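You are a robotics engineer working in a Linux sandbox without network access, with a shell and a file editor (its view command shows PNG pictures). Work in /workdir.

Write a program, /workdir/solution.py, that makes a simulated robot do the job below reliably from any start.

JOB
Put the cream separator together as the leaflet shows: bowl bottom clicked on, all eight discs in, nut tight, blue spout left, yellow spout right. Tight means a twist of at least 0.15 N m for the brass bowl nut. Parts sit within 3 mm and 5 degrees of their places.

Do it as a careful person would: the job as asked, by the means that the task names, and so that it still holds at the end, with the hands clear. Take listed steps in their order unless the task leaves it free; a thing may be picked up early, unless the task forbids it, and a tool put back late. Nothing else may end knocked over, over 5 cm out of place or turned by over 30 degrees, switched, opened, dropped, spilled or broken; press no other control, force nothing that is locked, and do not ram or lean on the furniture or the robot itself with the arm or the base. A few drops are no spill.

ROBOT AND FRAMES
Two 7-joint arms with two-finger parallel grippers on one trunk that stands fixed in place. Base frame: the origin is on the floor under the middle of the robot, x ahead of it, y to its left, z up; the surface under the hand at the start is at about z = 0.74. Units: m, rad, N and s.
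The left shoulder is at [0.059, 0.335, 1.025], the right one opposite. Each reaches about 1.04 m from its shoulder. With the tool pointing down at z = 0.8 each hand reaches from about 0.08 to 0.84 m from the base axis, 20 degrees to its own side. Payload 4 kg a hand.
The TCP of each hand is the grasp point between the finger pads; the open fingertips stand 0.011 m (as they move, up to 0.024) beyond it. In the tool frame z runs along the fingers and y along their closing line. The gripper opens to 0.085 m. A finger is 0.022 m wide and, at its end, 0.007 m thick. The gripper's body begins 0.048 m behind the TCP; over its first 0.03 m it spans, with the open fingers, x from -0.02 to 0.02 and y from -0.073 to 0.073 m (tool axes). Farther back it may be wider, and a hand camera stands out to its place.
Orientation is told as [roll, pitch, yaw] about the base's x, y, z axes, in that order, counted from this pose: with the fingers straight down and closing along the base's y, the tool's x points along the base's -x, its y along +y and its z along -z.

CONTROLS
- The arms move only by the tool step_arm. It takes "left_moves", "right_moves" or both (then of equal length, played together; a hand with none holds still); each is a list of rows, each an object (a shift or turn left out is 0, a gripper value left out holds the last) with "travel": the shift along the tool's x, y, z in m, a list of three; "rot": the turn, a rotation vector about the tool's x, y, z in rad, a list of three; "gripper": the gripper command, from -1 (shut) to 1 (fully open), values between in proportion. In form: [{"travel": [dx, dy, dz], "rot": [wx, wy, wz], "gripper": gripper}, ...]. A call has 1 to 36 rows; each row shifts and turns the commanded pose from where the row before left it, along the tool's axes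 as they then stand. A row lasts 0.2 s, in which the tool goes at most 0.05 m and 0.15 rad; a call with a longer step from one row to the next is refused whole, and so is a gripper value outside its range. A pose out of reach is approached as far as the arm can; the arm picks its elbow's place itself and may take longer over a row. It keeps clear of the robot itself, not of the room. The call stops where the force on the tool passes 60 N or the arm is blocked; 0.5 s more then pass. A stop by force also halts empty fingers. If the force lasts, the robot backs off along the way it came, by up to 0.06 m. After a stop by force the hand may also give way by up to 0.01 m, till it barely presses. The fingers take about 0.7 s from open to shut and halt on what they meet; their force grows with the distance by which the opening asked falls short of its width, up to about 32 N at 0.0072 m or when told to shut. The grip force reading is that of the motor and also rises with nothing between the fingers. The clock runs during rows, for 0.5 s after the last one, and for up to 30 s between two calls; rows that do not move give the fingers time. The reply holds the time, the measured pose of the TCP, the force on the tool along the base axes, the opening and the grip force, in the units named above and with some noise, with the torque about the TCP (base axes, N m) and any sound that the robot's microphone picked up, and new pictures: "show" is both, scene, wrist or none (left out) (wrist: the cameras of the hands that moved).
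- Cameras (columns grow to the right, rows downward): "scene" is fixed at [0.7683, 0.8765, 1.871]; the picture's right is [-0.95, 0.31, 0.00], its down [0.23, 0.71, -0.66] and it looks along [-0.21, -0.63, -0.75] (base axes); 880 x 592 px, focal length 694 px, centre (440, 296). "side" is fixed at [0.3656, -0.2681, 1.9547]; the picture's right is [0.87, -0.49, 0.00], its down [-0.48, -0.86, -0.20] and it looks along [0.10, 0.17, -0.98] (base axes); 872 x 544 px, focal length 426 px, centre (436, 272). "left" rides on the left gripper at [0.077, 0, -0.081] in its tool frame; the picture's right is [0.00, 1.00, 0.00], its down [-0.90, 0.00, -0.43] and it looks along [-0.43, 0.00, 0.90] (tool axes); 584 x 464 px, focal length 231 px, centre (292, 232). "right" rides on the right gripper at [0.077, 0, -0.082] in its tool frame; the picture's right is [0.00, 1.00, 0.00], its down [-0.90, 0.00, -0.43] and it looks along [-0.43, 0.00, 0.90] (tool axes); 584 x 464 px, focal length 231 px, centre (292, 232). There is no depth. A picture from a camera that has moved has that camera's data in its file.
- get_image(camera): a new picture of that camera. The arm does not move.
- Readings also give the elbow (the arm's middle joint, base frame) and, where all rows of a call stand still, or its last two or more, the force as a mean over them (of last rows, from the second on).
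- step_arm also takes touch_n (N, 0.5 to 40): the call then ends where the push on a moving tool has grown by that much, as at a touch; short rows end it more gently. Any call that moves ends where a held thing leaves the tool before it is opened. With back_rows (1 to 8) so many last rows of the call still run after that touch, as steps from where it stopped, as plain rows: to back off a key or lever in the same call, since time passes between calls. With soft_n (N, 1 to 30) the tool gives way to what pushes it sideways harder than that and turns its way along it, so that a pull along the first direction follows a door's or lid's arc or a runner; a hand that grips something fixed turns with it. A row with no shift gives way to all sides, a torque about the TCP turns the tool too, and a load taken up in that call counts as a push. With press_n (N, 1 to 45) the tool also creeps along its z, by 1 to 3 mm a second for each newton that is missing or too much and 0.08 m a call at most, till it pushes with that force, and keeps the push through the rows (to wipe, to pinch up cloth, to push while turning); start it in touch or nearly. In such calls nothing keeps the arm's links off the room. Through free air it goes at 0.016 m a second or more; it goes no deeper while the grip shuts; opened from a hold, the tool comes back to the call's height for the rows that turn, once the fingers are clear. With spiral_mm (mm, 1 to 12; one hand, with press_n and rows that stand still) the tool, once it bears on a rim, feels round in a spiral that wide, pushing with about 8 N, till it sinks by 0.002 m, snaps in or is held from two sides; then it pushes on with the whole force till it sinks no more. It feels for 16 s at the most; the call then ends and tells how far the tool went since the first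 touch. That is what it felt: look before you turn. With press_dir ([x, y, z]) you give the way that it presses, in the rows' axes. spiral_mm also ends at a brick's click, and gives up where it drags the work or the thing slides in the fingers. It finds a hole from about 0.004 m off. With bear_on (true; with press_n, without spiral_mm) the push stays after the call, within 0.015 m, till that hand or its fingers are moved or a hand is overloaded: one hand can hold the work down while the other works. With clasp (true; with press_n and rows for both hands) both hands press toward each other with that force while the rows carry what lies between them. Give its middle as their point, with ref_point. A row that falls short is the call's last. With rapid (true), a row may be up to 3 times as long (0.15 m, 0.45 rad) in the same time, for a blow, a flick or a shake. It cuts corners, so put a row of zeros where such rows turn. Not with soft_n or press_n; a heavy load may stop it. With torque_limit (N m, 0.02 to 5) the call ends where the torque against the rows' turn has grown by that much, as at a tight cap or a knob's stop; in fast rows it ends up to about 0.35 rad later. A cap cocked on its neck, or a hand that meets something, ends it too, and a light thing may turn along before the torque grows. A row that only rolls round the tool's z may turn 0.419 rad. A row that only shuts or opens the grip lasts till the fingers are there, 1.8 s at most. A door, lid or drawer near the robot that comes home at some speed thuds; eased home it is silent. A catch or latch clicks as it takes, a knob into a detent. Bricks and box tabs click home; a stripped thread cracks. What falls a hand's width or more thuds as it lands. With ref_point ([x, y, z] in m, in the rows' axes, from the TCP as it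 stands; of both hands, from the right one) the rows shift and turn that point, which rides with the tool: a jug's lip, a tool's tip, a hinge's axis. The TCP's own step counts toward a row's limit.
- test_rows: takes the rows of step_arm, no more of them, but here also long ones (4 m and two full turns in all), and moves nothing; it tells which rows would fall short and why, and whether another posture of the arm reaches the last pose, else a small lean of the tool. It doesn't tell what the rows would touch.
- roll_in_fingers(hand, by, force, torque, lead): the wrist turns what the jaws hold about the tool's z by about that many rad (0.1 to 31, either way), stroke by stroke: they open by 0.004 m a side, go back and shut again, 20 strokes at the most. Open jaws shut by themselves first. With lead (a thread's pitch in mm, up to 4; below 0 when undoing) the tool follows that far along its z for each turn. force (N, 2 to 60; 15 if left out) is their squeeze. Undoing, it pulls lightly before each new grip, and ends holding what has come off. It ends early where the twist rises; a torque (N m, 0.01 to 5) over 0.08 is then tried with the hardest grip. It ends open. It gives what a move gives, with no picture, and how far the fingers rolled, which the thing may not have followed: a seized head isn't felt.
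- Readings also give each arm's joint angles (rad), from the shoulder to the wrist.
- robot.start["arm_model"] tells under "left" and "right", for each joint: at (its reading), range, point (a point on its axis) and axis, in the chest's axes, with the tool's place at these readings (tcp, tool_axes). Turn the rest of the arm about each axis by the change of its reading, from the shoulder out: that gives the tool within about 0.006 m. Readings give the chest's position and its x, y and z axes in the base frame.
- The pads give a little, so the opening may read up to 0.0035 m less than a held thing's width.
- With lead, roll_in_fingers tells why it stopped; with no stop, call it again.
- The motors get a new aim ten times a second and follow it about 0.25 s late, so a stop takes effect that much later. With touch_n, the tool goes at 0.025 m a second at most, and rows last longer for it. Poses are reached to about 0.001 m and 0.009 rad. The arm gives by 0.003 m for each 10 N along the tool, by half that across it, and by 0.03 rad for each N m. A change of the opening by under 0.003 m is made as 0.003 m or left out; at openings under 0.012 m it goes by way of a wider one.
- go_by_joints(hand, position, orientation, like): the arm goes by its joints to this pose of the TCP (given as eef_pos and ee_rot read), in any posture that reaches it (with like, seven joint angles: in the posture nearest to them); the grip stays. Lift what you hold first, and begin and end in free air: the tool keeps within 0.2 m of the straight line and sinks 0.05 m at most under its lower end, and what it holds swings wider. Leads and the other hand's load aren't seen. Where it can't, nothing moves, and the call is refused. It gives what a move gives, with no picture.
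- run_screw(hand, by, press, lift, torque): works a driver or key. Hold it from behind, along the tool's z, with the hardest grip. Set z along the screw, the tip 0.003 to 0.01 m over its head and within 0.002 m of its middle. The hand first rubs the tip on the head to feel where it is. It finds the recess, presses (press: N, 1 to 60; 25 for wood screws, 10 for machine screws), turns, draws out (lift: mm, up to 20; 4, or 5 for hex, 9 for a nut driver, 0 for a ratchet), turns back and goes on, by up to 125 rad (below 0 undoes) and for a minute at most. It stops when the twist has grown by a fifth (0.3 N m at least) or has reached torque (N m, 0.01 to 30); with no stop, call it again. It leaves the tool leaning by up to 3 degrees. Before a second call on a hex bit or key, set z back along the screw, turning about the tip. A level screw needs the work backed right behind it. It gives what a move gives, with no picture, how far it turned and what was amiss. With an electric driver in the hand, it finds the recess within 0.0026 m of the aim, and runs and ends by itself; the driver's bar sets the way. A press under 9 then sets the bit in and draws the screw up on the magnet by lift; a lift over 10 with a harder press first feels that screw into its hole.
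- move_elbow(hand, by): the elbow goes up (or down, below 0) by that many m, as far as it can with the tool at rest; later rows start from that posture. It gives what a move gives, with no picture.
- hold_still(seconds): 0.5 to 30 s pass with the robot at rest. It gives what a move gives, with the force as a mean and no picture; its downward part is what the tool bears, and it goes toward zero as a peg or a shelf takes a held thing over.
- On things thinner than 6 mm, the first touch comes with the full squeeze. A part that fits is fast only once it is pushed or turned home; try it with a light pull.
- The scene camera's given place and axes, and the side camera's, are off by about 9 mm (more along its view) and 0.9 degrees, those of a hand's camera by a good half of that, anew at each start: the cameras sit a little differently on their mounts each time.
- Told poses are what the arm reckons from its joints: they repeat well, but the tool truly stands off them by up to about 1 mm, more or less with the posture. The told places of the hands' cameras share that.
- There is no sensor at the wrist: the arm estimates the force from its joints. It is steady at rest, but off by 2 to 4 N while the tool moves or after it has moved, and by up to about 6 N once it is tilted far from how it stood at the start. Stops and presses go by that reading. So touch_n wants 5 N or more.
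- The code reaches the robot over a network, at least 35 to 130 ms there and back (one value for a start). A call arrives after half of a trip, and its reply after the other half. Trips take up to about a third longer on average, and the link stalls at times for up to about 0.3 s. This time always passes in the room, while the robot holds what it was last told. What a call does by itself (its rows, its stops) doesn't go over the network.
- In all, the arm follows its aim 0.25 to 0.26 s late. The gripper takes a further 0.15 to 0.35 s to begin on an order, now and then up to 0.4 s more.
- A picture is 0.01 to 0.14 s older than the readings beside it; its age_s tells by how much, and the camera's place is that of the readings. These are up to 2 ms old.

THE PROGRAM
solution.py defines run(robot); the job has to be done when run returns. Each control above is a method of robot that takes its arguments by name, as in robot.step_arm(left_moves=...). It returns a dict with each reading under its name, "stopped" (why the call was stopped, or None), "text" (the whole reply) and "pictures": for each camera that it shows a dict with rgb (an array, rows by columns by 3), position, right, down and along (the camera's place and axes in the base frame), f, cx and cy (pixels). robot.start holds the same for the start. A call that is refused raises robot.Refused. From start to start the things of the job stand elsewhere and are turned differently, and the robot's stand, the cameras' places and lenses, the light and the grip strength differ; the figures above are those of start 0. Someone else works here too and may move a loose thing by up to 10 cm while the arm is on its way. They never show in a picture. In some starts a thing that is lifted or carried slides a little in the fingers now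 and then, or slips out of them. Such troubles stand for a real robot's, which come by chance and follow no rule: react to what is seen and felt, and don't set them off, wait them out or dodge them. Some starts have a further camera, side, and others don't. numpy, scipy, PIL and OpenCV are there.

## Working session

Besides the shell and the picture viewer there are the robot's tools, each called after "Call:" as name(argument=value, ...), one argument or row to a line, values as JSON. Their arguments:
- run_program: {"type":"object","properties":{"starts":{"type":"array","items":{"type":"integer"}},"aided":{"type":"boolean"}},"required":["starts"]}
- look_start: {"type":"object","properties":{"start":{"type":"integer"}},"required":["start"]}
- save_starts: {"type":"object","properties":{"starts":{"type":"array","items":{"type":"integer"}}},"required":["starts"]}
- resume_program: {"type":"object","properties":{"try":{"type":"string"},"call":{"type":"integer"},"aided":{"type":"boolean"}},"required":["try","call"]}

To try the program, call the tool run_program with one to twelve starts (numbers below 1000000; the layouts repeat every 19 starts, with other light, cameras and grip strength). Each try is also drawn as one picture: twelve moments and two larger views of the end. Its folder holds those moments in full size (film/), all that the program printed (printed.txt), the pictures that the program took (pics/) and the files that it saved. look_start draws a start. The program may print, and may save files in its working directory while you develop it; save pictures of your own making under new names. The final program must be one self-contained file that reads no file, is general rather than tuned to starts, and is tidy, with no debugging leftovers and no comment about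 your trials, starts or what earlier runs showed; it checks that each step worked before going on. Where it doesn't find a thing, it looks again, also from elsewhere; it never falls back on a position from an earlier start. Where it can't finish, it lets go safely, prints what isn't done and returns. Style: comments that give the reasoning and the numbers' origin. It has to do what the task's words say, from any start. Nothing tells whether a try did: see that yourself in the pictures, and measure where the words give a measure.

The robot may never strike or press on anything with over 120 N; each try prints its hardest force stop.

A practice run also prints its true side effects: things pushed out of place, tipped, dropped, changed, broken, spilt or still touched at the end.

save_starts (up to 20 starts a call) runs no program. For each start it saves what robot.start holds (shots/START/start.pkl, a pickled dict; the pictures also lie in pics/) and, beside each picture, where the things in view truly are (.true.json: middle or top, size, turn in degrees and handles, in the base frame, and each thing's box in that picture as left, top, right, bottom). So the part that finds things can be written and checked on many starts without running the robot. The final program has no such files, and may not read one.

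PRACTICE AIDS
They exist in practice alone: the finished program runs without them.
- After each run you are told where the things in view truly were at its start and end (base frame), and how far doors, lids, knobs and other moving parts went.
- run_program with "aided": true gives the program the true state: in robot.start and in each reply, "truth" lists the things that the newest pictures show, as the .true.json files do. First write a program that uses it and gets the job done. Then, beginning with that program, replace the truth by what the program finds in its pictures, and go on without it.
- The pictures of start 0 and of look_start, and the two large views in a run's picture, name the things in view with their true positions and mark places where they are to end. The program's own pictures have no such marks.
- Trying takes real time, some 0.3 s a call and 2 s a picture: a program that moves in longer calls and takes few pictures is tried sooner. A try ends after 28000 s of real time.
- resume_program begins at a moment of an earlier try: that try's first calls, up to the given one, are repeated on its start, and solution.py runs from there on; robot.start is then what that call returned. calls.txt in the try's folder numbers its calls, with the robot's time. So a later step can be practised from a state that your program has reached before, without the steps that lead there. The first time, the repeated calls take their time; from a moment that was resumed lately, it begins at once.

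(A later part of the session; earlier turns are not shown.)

```bash
cd /workdir; sed -n '/HANG low side 0/,/HANG False/p' runs/028_start81/dev.txt | head -24 | cut -c1-150; echo; sed -n '/^\[37[0-9]|/,/^\[45[0-9]|/p' runs/028_start91/dev.txt | cut -c1-170 | head -30
```

```text
[282|691]   HANG low side 0 err [ 2.3 -1.1 -1. ] tilt 0.0/4
[282|694] DISC left c1.3 (0.586,-0.076,0.866 f-43 l36) (0.584,-0.076,0.865 f-45 l40)  seat
[290|711]   inspect v46 0.72 err [ 0.1 -0.2  3.1] tilt 2.9/4 PROPPED
[290|714] DISC left c1.1 (0.582,-0.076,0.869 f-29 l37) (0.584,-0.076,0.865 f-45 l40)  seat
[297|731]   inspect v48 0.68 err [ 0.2 -0.4  4.5] tilt 3.1/4 PROPPED
[314|784] !! disc: the fingers shut to 16 mm, which isn't the disc
[316|789] DISC left c1.1 (0.584,-0.075,0.870 f-44 l37) (0.584,-0.076,0.865 f-45 l40)  seat
[323|808]   inspect v51 0.68 err [-0.4  1.2  4.7] tilt 1.5/4 PROPPED
[340|856] !! disc: the fingers shut to 16 mm, which isn't the disc
[341|863] DISC left c1.1 (0.583,-0.074,0.870 f-44 l39) (0.584,-0.076,0.865 f-45 l40)  seat
[346|876]   inspect v54 0.68 err [-0.1 -0.6  4.4] tilt 2.5/0 PROPPED
[358|916] !! disc: the fingers shut to 16 mm, which isn't the disc
[359|922] DISC left c1.1 (0.584,-0.074,0.869 f-44 l39) (0.584,-0.076,0.865 f-45 l40)  seat
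[366|938]   inspect v57 0.64 err [-0.3 -0.2  4. ] tilt 1.9/0 PROPPED
[380|985] !! disc: the fingers shut to 16 mm, which isn't the disc
[387|1000] DISC right c1.1 (0.581,-0.083,0.869 f15 l38) (0.582,-0.083,0.865 f14 l39)  seat
[393|1021]   inspect v60 0.63 err [ 0.9 -0.6  3.8] tilt 1.4/4 PROPPED
[408|1067] !! disc: the fingers shut to 16 mm, which isn't the disc
[410|1073] DISC right c1.1 (0.581,-0.083,0.870 f15 l38) (0.582,-0.083,0.865 f14 l39)  seat
[417|1088]   inspect v63 0.64 err [-0.  -0.1  4. ] tilt 1.6/0 PROPPED
[434|1126] !! disc: the fingers shut to 16 mm, which isn't the disc
[440|1138] DISC left c1.1 (0.582,-0.079,0.869 f-14 l38) (0.584,-0.076,0.865 f-45 l40)  seat
[448|1156]   inspect v66 0.68 err [-0.5 -0.3  3. ] tilt 1.8/0 PROPPED
[463|1196] !! disc: the fingers shut to 16 mm, which isn't the disc

[371|966]   host 0.86 moved [ 0.1 -0.3] at [539.1 -30.9]
[371|966]   check2 0.77 v54 off [-0.8  0.2  9.3] axis [-0.8  0.2] tilt 1.8  seat err [ 1.1 -0.9 -2. ] tilt 0.0/4
[377|980]   host 0.82 moved [0.1 0.1] at [539.3 -30.7]
[377|980]   check3 0.74 v55 off [-1.   0.   8.8] axis [-1.  0.] tilt 1.9  seat err [ 1.3 -0.7 -2. ] tilt 0.0/4
[377|980]   HANG low side -179 err [ 1.3 -0.7 -2. ] tilt 0.0/4
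[383|994] DISC right c1.1 (0.533,-0.031,0.866 f0 l37) (0.535,-0.032,0.866 f14 l32)  seat
[391|1016]   inspect v57 0.65 err [ 1.4 -1.  -1.1] tilt 3.3/4 PROPPED
[408|1066]   fingers 0.51 v59 err [ 0.4 -0.4 -0.8] tilt 1.0/1 op 24.0 chg [-0.2  0.5 -0.6] 1.9
[408|1067]   held right c0.8 (0.533,-0.031,0.978 f0 l35) (0.535,-0.034,0.865 f44 l34)  seat
[411|1080]   fingers 0.44 v60 err [ 1.4 -0.8 -0.3] tilt 1.2/1 op 24.0 chg [-0.2  0.3 -0.3] 0.9
[411|1080]   host 0.47 moved [ 0.6 -0.9] at [539.8 -31.6]
[419|1103]   lower TOUCH [ -0.    1.5 124.8] [-2.4  2.3  3.3]
[420|1112]   lower TOUCH [  0.6   1.  123.5] [-0.5  2.1  2.6]
[428|1136]   SPIRAL [-2.4 -1.1 65.7] stopped in row 2 (right hand): it sank and bears again, or is held fro
[428|1138]   UNSEEN 0.00 v61 err [ 2.1  0.  -0.3] tilt 1.8/0 op 24.0 chg [0. 0. 0.] 0.0
[428|1138] !! disc: the disc isn't seen to have reached its seat
[432|1151]   held right c0.8 (0.532,-0.037,0.977 f45 l37) (0.536,-0.035,0.865 f44 l35)  seat
[433|1156]   fingers 0.51 v62 err [ 0.9 -0.7 -0.5] tilt 2.4/2 op 24.0 chg [-0.3 -0.1 -0.5] 2.1
[433|1156]   host 0.37 moved [-1.1  1.1] at [538.7 -30.6]
[444|1184]   lower  [-0.7  0.4 77.4] [-1.7  1.4  0.8]
[444|1186]   fingers 0.48 v63 err [ 0.7 -0.6 -0.3] tilt 0.7/1 op 24.0 chg [-0.  -0.1  0.1] 0.5
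[450|1198]   host 0.20 moved [0. 0.] at [538.7 -30.6]
```

```bash
cd /workdir; ls; wc -l src/*; cat dev/build.sh; cat dev/an.sh
```

```text
dev
pics
runs
shots
solution.py
src
start0
   125 src/1_geometry.py
   268 src/2_shapes.py
   213 src/3_vision.py
   206 src/4_search.py
   212 src/5_arms.py
   408 src/6_plans.py
   647 src/7_job.py
  2079 total
#!/bin/sh
# usage: build.sh [dev [extra.py]]
cd /workdir
cat src/[1-9]_*.py > solution.py
if [ "$1" = dev ]; then cat dev/wrap.py $2 >> solution.py; fi
python3 -m py_compile solution.py && rm -rf __pycache__
#!/bin/sh
# anomalies of runs: an.sh 020 [width]
for d in /workdir/runs/$1*; do echo "== $(basename $d) $(grep '^\[' $d/dev.txt | tail -1 | cut -d' ' -f1)"
awk '/^\[[0-9|]*\] [A-Z]/{cur=$2 $3} /!!|NUDGE|UNSEEN|CANNOT|SPIRAL|STOP|FOUND|heard|Error|hook error|stopped:/ && !/heard: snap|torque asked/{ $1=$1; print cur ": " $0}' $d/dev.txt | uniq -f2 | cut -c1-${2:-190} | head -${3:-14}; done
```

```bash
cd /workdir; cat src/1_*.py src/2_*.py
```

```text
"""Put the cream separator together in the order of its leaflet.

The hand cameras find each part by laying the outlines of its measured shape over the pictures.
A small planner picks the hand and the grip, by way of a stop on the table where no one grip
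serves both ends. Every part is looked at before it is gripped, in the fingers, and in its seat.

Lengths are in m unless a table says mm. A pose is a 4 x 4 matrix; a part's frame has its origin
in the middle of its foot and z along its axis.
"""
from copy import copy
from dataclasses import dataclass, replace
from functools import cached_property, lru_cache
from itertools import islice, product

import cv2
import numpy as np
from scipy.ndimage import maximum_filter
from scipy.spatial.transform import Rotation

TABLE = 0.74  # height of the table's top, from the job's description
MM = 0.001
DEG = np.pi / 180
UP = np.array([0.0, 0.0, 1.0])


class Trouble(Exception):
    """A step did not go as expected; the text says what was seen or felt."""


# ---------------------------------------------------------------------------------------------
# Poses
# ---------------------------------------------------------------------------------------------

def norm(v):
    return np.linalg.norm(v, axis=-1)


def unit(v):
    return v / np.maximum(norm(v)[..., None], 1e-12)


def wrap(angle):
    return (angle + np.pi) % (2 * np.pi) - np.pi


def frame(axes=np.eye(3), origin=(0, 0, 0)):
    pose = np.zeros(np.broadcast_shapes(np.shape(axes)[:-2], np.shape(origin)[:-1]) + (4, 4))
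    pose[..., :3, :3], pose[..., :3, 3], pose[..., 3, 3] = axes, origin, 1
    return pose


def shift(x=0.0, y=0.0, z=0.0):
    return frame(origin=np.stack(np.broadcast_arrays(x, y, z), -1))


def turn(rotation_vector):
    shape = np.shape(rotation_vector)[:-1]
    axes = Rotation.from_rotvec(np.reshape(rotation_vector, (-1, 3))).as_matrix()
    return frame(axes.reshape(shape + (3, 3)))


def spin(angle):
    return turn(np.multiply.outer(angle, UP))


def pitch(angle):
    return turn(np.multiply.outer(angle, [0.0, 1.0, 0.0]))


def inverse(pose):
    return np.linalg.inv(pose)


def place(pose):
    return pose[..., :3, 3]


def axis(pose):
    return pose[..., :3, 2]


def moved(pose, points):
    """The points (n by 3) of a frame as seen from outside it, for one pose or an array of them."""
    return points @ np.swapaxes(pose[..., :3, :3], -1, -2) + pose[..., None, :3, 3]


def rotation_vector(pose):
    return Rotation.from_matrix(pose[:3, :3]).as_rotvec()


def swing(a, b):
    """The rotation vector of the shortest turn from direction a to direction b."""
    normal = np.cross(a, b)
    return unit(normal) * np.arctan2(norm(normal), a @ b)


def tilt(pose):
    return np.arccos(np.clip(pose[..., 2, 2], -1, 1))


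def heading(pose):
    return np.arctan2(pose[1, 0], pose[0, 0])


def motion(step):
    """The pose for a shift (three numbers) and a rotation vector (three more)."""
    return frame(origin=step[..., :3]) @ turn(step[..., 3:])


def lattice(*ranges):
    """All combinations of the values, one to a row."""
    return np.stack(np.meshgrid(*ranges, indexing="ij"), -1).reshape(-1, len(ranges))


def batches(rows):
    """The rows, a few hundred at a time, which keeps the arrays of a search small."""
    return np.array_split(rows, 1 + len(rows) // 300)


def spread(reach, step):
    """Values a step apart from -reach to reach, 0 among them."""
    count = int(round(reach / step))
    return np.arange(-count, count + 1) * step


# ---------------------------------------------------------------------------------------------
# Shapes
# ---------------------------------------------------------------------------------------------

class Turned:
    """A solid of revolution, given by the corners (radius, height; mm) of its section."""

    CELL, BORDER = 0.5 * MM, 80 * MM  # of the table of distances

    def __init__(self, corners, pose=np.eye(4)):
        self.pose = pose
        self.corners = np.array(corners) * MM
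        self.sides = np.roll(self.corners, -1, 0) - self.corners
        bends = (unit(self.sides) * unit(np.roll(self.sides, 1, 0))).sum(1)
        self.rims = self.corners[(self.corners[:, 0] > 0) & (bends < np.cos(25 * DEG))]
        size = np.round((self.corners.max(0) + [self.BORDER, 2 * self.BORDER]) / self.CELL).astype(int)
        outside = np.ones(size[::-1], np.uint8)
        outline = np.round((self.corners + [0, self.BORDER]) / self.CELL).astype(np.int32)
        cv2.fillPoly(outside, [outline], 0)
        self.distances = cv2.distanceTransform(outside, cv2.DIST_L2, 5) * self.CELL

    def distance(self, points):
        """How far the points are from the solid: 0 inside, and counted only up to BORDER."""
        rows = (points[..., 2] + self.BORDER) / self.CELL + 0.5
        columns = np.hypot(points[..., 0], points[..., 1]) / self.CELL + 0.5
        return self.distances[np.clip(rows, 0, self.distances.shape[0] - 1).astype(int),
                              np.clip(columns, 0, self.distances.shape[1] - 1).astype(int)]

    def skin(self, gap):
        """Points all over the surface, about a gap apart."""
        rings = [self.ring(*(corner + share * side), gap)[0]
                 for corner, side in zip(self.corners, self.sides) if corner[0] or side[0]
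                 for share in np.arange(0, 1, 1 / np.ceil(norm(side) / gap))]
        return np.concatenate(rings)

    @staticmethod
    def ring(radius, height, gap):
        angles = np.linspace(0, 2 * np.pi, int(2 * np.pi * radius / gap) + 3, endpoint=False)
        cos, sin, zero = np.cos(angles), np.sin(angles), np.zeros_like(angles)
        return np.c_[radius * cos, radius * sin, zero + height], np.c_[-sin, cos, zero]

    def lines(self, eye, gap):
        """Points and directions of the lines that an eye may see: the rims and the outlines."""
        found = [self.ring(radius, height, gap) for radius, height in self.rims]
        for (radius, height), (dr, dz) in zip(self.corners, self.sides):
            if abs(dz) < 4 * MM or not (radius or dr):
                continue
            # The outline of a cone runs where its normal is square to the line of sight.
            cosine = (radius + dr / dz * (eye[2] - height)) / max(np.hypot(*eye[:2]), 1e-6)
            if abs(cosine) >= 1:
                continue
            count = int(np.hypot(dr, dz) / gap) + 1
            shares = (np.arange(count)[:, None] + 0.5) / count
            for angle in np.arctan2(eye[1], eye[0]) + np.arccos(cosine) * np.array([-1, 1]):
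                outward = np.array([np.cos(angle), np.sin(angle), 0])
                along = dr * outward + dz * UP
                found.append((radius * outward + height * UP + shares * along,
                              np.tile(unit(along), (count, 1))))
        return [np.concatenate(each) for each in zip(*found)]

    def hides(self, points, eye):
        """Whether the solid lies between each point and the eye: a ray cuts each cone twice."""
        rays = unit(eye - points)
        (r0, z0), (dr, dz) = self.corners.T, self.sides.T
        start, ray = points[:, None], rays[:, None]
        offset, slope = dz * r0 + dr * (start[..., 2] - z0), dr * ray[..., 2]
        a = dz ** 2 * (ray[..., :2] ** 2).sum(-1) - slope ** 2
        b = dz ** 2 * (ray[..., :2] * start[..., :2]).sum(-1) - slope * offset
        c = dz ** 2 * (start[..., :2] ** 2).sum(-1) - offset ** 2
        root = np.sqrt(np.maximum(b * b - a * c, 0))
        hidden = np.zeros(len(points), bool)
        for far in (-b + root, -b - root):
            far = far / np.where(a == 0, 1e-30, a)
            cut = start + far[..., None] * ray
            r, z = np.hypot(cut[..., 0], cut[..., 1]) - r0, cut[..., 2] - z0
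            share = (r * dr + z * dz) / (dr ** 2 + dz ** 2)
            on_side = (abs(share - 0.5) < 0.5) & (np.hypot(r - share * dr, z - share * dz) < 1e-5)
            hidden |= (on_side & (far > 0.3 * MM) & (far < norm(eye - points)[:, None])).any(1)
        return hidden


class Block:
    """A box of a size (mm) round the origin of its pose."""

    def __init__(self, size, pose):
        self.pose = pose
        self.half = np.array(size) * MM / 2

    def distance(self, points):
        return norm(np.maximum(abs(points) - self.half, 0))

    def skin(self, gap):
        shares = lattice(*[np.linspace(-1, 1, int(2 * half / gap) + 2) for half in self.half])
        return shares[abs(shares).max(1) == 1] * self.half

    def lines(self, eye, gap):
        shares = lattice(*[np.linspace(-1, 1, int(2 * half / gap) + 2) for half in self.half])
        shares = shares[(abs(shares) == 1).sum(1) == 2]
        return shares * self.half, 1.0 * (abs(shares) < 1)

    def hides(self, points, eye):
        rays = eye - points + 1e-12
        ends = (np.array([-1, 1])[:, None, None] * (self.half - 0.1 * MM) - points) / rays
        return np.maximum(ends.min(0).max(1), 0) < np.minimum(ends.max(0).min(1), 1)


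@dataclass(eq=False)
class Kind:
    """A sort of thing on the table."""

    name: str
    paint: str
    solids: list
    span: float = 0  # degrees of turn about its own axis that have to be told apart
    two_way: bool = False  # whether it is the same upside down

    def __post_init__(self):
        self.skin = np.concatenate([moved(s.pose, s.skin(7 * MM)) for s in self.solids])
        self.height = self.skin[:, 2].max()
        self.radius = norm(self.skin[:, :2]).max()
        self.middle = UP * self.height / 2
        self.bound = norm(self.skin - self.middle).max()

    def above_table(self, pose):
        return moved(pose, self.skin)[:, 2].min() > TABLE - MM

    def rests(self):
        """The poses in which it may lie over the table's origin: upright, then on the long sides
        of its section's hull. A spout on its side rolls either way till its pipe meets the table."""
        poses = [shift(z=TABLE)]
        if isinstance(self.solids[-1], Turned):
            half = self.solids[-1].corners
            hull = cv2.convexHull(np.vstack([half, half * [-1, 1]]).astype(np.float32))[:, 0]
            for corner, side in zip(hull, np.roll(hull, -1, 0) - hull):
                angle = np.arctan2(side[1], side[0]) % (2 * np.pi)
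                if 0 < angle < (179 if self.two_way else 181) * DEG and norm(side) > 0.5 * self.bound:
                    pose = shift(z=TABLE) @ pitch(angle) @ shift(-corner[0], 0, -corner[1])
                    roll = next(roll for roll in np.arange(180) * DEG if self.above_table(pose @ spin(roll)))
                    poses += [pose @ spin(each) for each in {roll, -roll}]
        return [shift(*-moved(pose, self.middle[None])[0, :2]) @ pose for pose in poses]


def pipe(start, end):
    """The pipe of a spout, between two points (radius, height; mm) on the part's x side."""
    run = np.subtract(end, start)
    pose = shift(start[0] * MM, 0, start[1] * MM) @ pitch(np.arctan2(*run))
    return Turned([(0, 0), (8.3, 0), (8.3, norm(run)), (0, norm(run))], pose)


# The sections were measured in close pictures of the parts, to about half a millimetre.
BASE = Kind("base", "green", [Turned([
    (0, 0), (70, 0), (70, 7), (62, 7), (58, 56), (54, 60), (45, 60), (45, 63), (43, 66.5), (4, 66.5),
    (4, 96), (0, 96)])])
BOTTOM = Kind("bowl bottom", "steel", [Turned([
    (4.7, 0), (40, 0), (40, 14), (38, 14), (38, 8), (25, 8), (11.5, 30), (7.8, 30), (7.8, 107),
    (5.5, 110), (4.7, 110)])])
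RING = Kind("rubber ring", "red", [Turned([(32, 0), (37, 0), (37, 5), (32, 5)])], two_way=True)
DISC = Kind("disc", "steel", [Turned([
    (29, 0), (31, 0), (16, 22), (12.8, 22), (12.8, 26), (8.5, 26), (8.5, 21), (15, 21)])])
TOP_DISC = Kind("top disc", "white", [Turned([
    (29, 0), (31, 0), (16, 22), (13, 22), (13, 36), (8.5, 36), (8.5, 21), (15, 21)])])
HOOD = Kind("hood", "steel", [Turned([
    (35, 0), (37, 0), (37, 50), (17, 79), (17, 88), (8.5, 88), (8.5, 82), (15, 79), (35, 50)])])
NUT = Kind("nut", "yellow", [Turned([
    (8.7, 0), (14.1, 0), (14.8, 0.7), (14.8, 9), (14.1, 9.7), (8.7, 9.7), (8.3, 9.3), (8.3, 0.4)])],
    two_way=True)
BLUE = Kind("blue spout", "blue", [pipe((57, 82.5), (111.5, 72)), Turned([
    (46, 0), (49, 0), (49, 68), (58, 68), (58, 92), (55, 92), (55, 71), (30, 71), (30, 89), (27, 89),
    (27, 68), (46, 68)])], span=360)
YELLOW = Kind("yellow spout", "yellow", [pipe((57, 22), (111.5, 12.5)), Turned([
    (52, 0), (54.5, 0), (54.5, 6), (58, 6), (58, 32), (55, 32), (55, 9), (21, 19), (21, 16), (52, 6)])],
    span=360)
CHAMBER = Kind("float chamber", "white", [Turned([
    (52, 0), (54.5, 0), (54.5, 6), (58, 6), (58, 40), (55, 40), (55, 12), (28.5, 12), (28.5, 21.5),
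    (26, 21.5), (26, 12), (3.5, 12), (3.5, 6), (52, 6)])])
FLOAT = Kind("float", "red", [Turned([
    (0, 0), (22.8, 0), (24.8, 2), (24.8, 10), (22.8, 12), (7.8, 12), (7.8, 20), (6.8, 21), (0, 21)])])
TANK = Kind("tank", "steel", [Turned([
    (52, 0), (54.5, 0), (54.5, 6), (58, 6), (68, 34), (69.5, 63.5), (71.5, 63.5), (71.5, 65.5),
    (67.5, 65.5), (66.5, 34), (56, 9), (11.5, 9), (11.5, 27), (6.5, 27), (6.5, 9), (0, 9), (0, 6),
    (52, 6)])])
PLUG = Kind("plug", "black", [Turned([
    (0, 0), (4.5, 0), (5.8, 2), (5.8, 61), (10.1, 61), (10.8, 61.7), (10.8, 78), (8.9, 80), (0, 80)])])
STAND = Kind("wooden stand", "wood", [Block((57, 57, 26), shift(z=13 * MM))], span=90)
REST = Kind("wooden rest", "wood", [Block((8, 60, 10), shift(x * MM, 0, 5 * MM)) for x in (-25, 25)]
            + [Block((42, 8, 4), shift(z=2 * MM))], span=180)
LEAFLET = Kind("leaflet", "white", [Block((297, 420, 2), pitch(-58 * DEG) @ shift(148.5 * MM))],
               span=60)  # it faces the reader


@dataclass(eq=False)
class Thing:
    """One thing, and where it is believed to be."""

    kind: Kind
    pose: np.ndarray
    fitted: bool = False  # whether it sits in its place on the separator
    propped: bool = False  # whether it leans on something rather than rests on the table
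    strayed: bool = False  # whether it was lost, and may have fallen over

    @property
    def lies(self):
        return 20 * DEG < tilt(self.pose) < 160 * DEG

    @property
    def aimed(self):
        """Whether a turn about the vertical changes how it looks."""
        return self.kind.span > 0 or self.lies

    @property
    def middle(self):
        return moved(self.pose, self.kind.middle[None])[0]

    @property
    def skin(self):
        return moved(self.pose, self.kind.skin)

    def footprint(self):
        return cv2.convexHull(self.skin[:, :2].astype(np.float32))

    def overlaps(self, other):
        """Whether the two claim the same spot of the table. Things may lie on the wooden ones,
        and stand under what is fitted on the base."""
        if (self.kind.paint == "wood") != (other.kind.paint == "wood") or other.fitted and other.kind is not BASE:
            return False
        if norm(self.middle - other.middle) > self.kind.bound + other.kind.bound:
            return False
        prints = [thing.footprint() / MM for thing in (self, other)]
        return cv2.intersectConvexConvex(*prints)[0] > 0.35 * min(map(cv2.contourArea, prints))

    def solids(self):
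        return [(solid, self.pose @ solid.pose) for solid in self.kind.solids]

    def distance(self, points):
        return np.min([solid.distance(moved(inverse(pose), points))
                       for solid, pose in self.solids()], 0)

    def hides(self, points, eye):
        hidden = np.zeros(len(points), bool)
        rays = unit(eye - points)
        near = norm(np.cross(self.middle - points, rays)) < self.kind.bound
        for solid, pose in self.solids() if near.any() else ():
            local = moved(inverse(pose), np.vstack([points[near], eye]))
            hidden[near] |= solid.hides(local[:-1], local[-1])
        return hidden

    def lines(self, eye, gap):
        """Points and directions along the thing's edges and outlines, hidden ones among them."""
        found = []
        for solid, pose in self.solids():
            points, directions = solid.lines(moved(inverse(pose), eye[None])[0], gap)
            found.append((moved(pose, points), directions @ pose[:3, :3].T))
        return [np.concatenate(each) for each in zip(*found)]


def without(things, *some):
    return [other for other in things if other not in some]


def as_one(things):
    """The things joined into one, in the frame of the first."""
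    solids = []
    for solid, pose in (pair for thing in things for pair in thing.solids()):
        solids.append(copy(solid))
        solids[-1].pose = inverse(things[0].pose) @ pose
    return Thing(Kind("several things", "", solids), things[0].pose)
```

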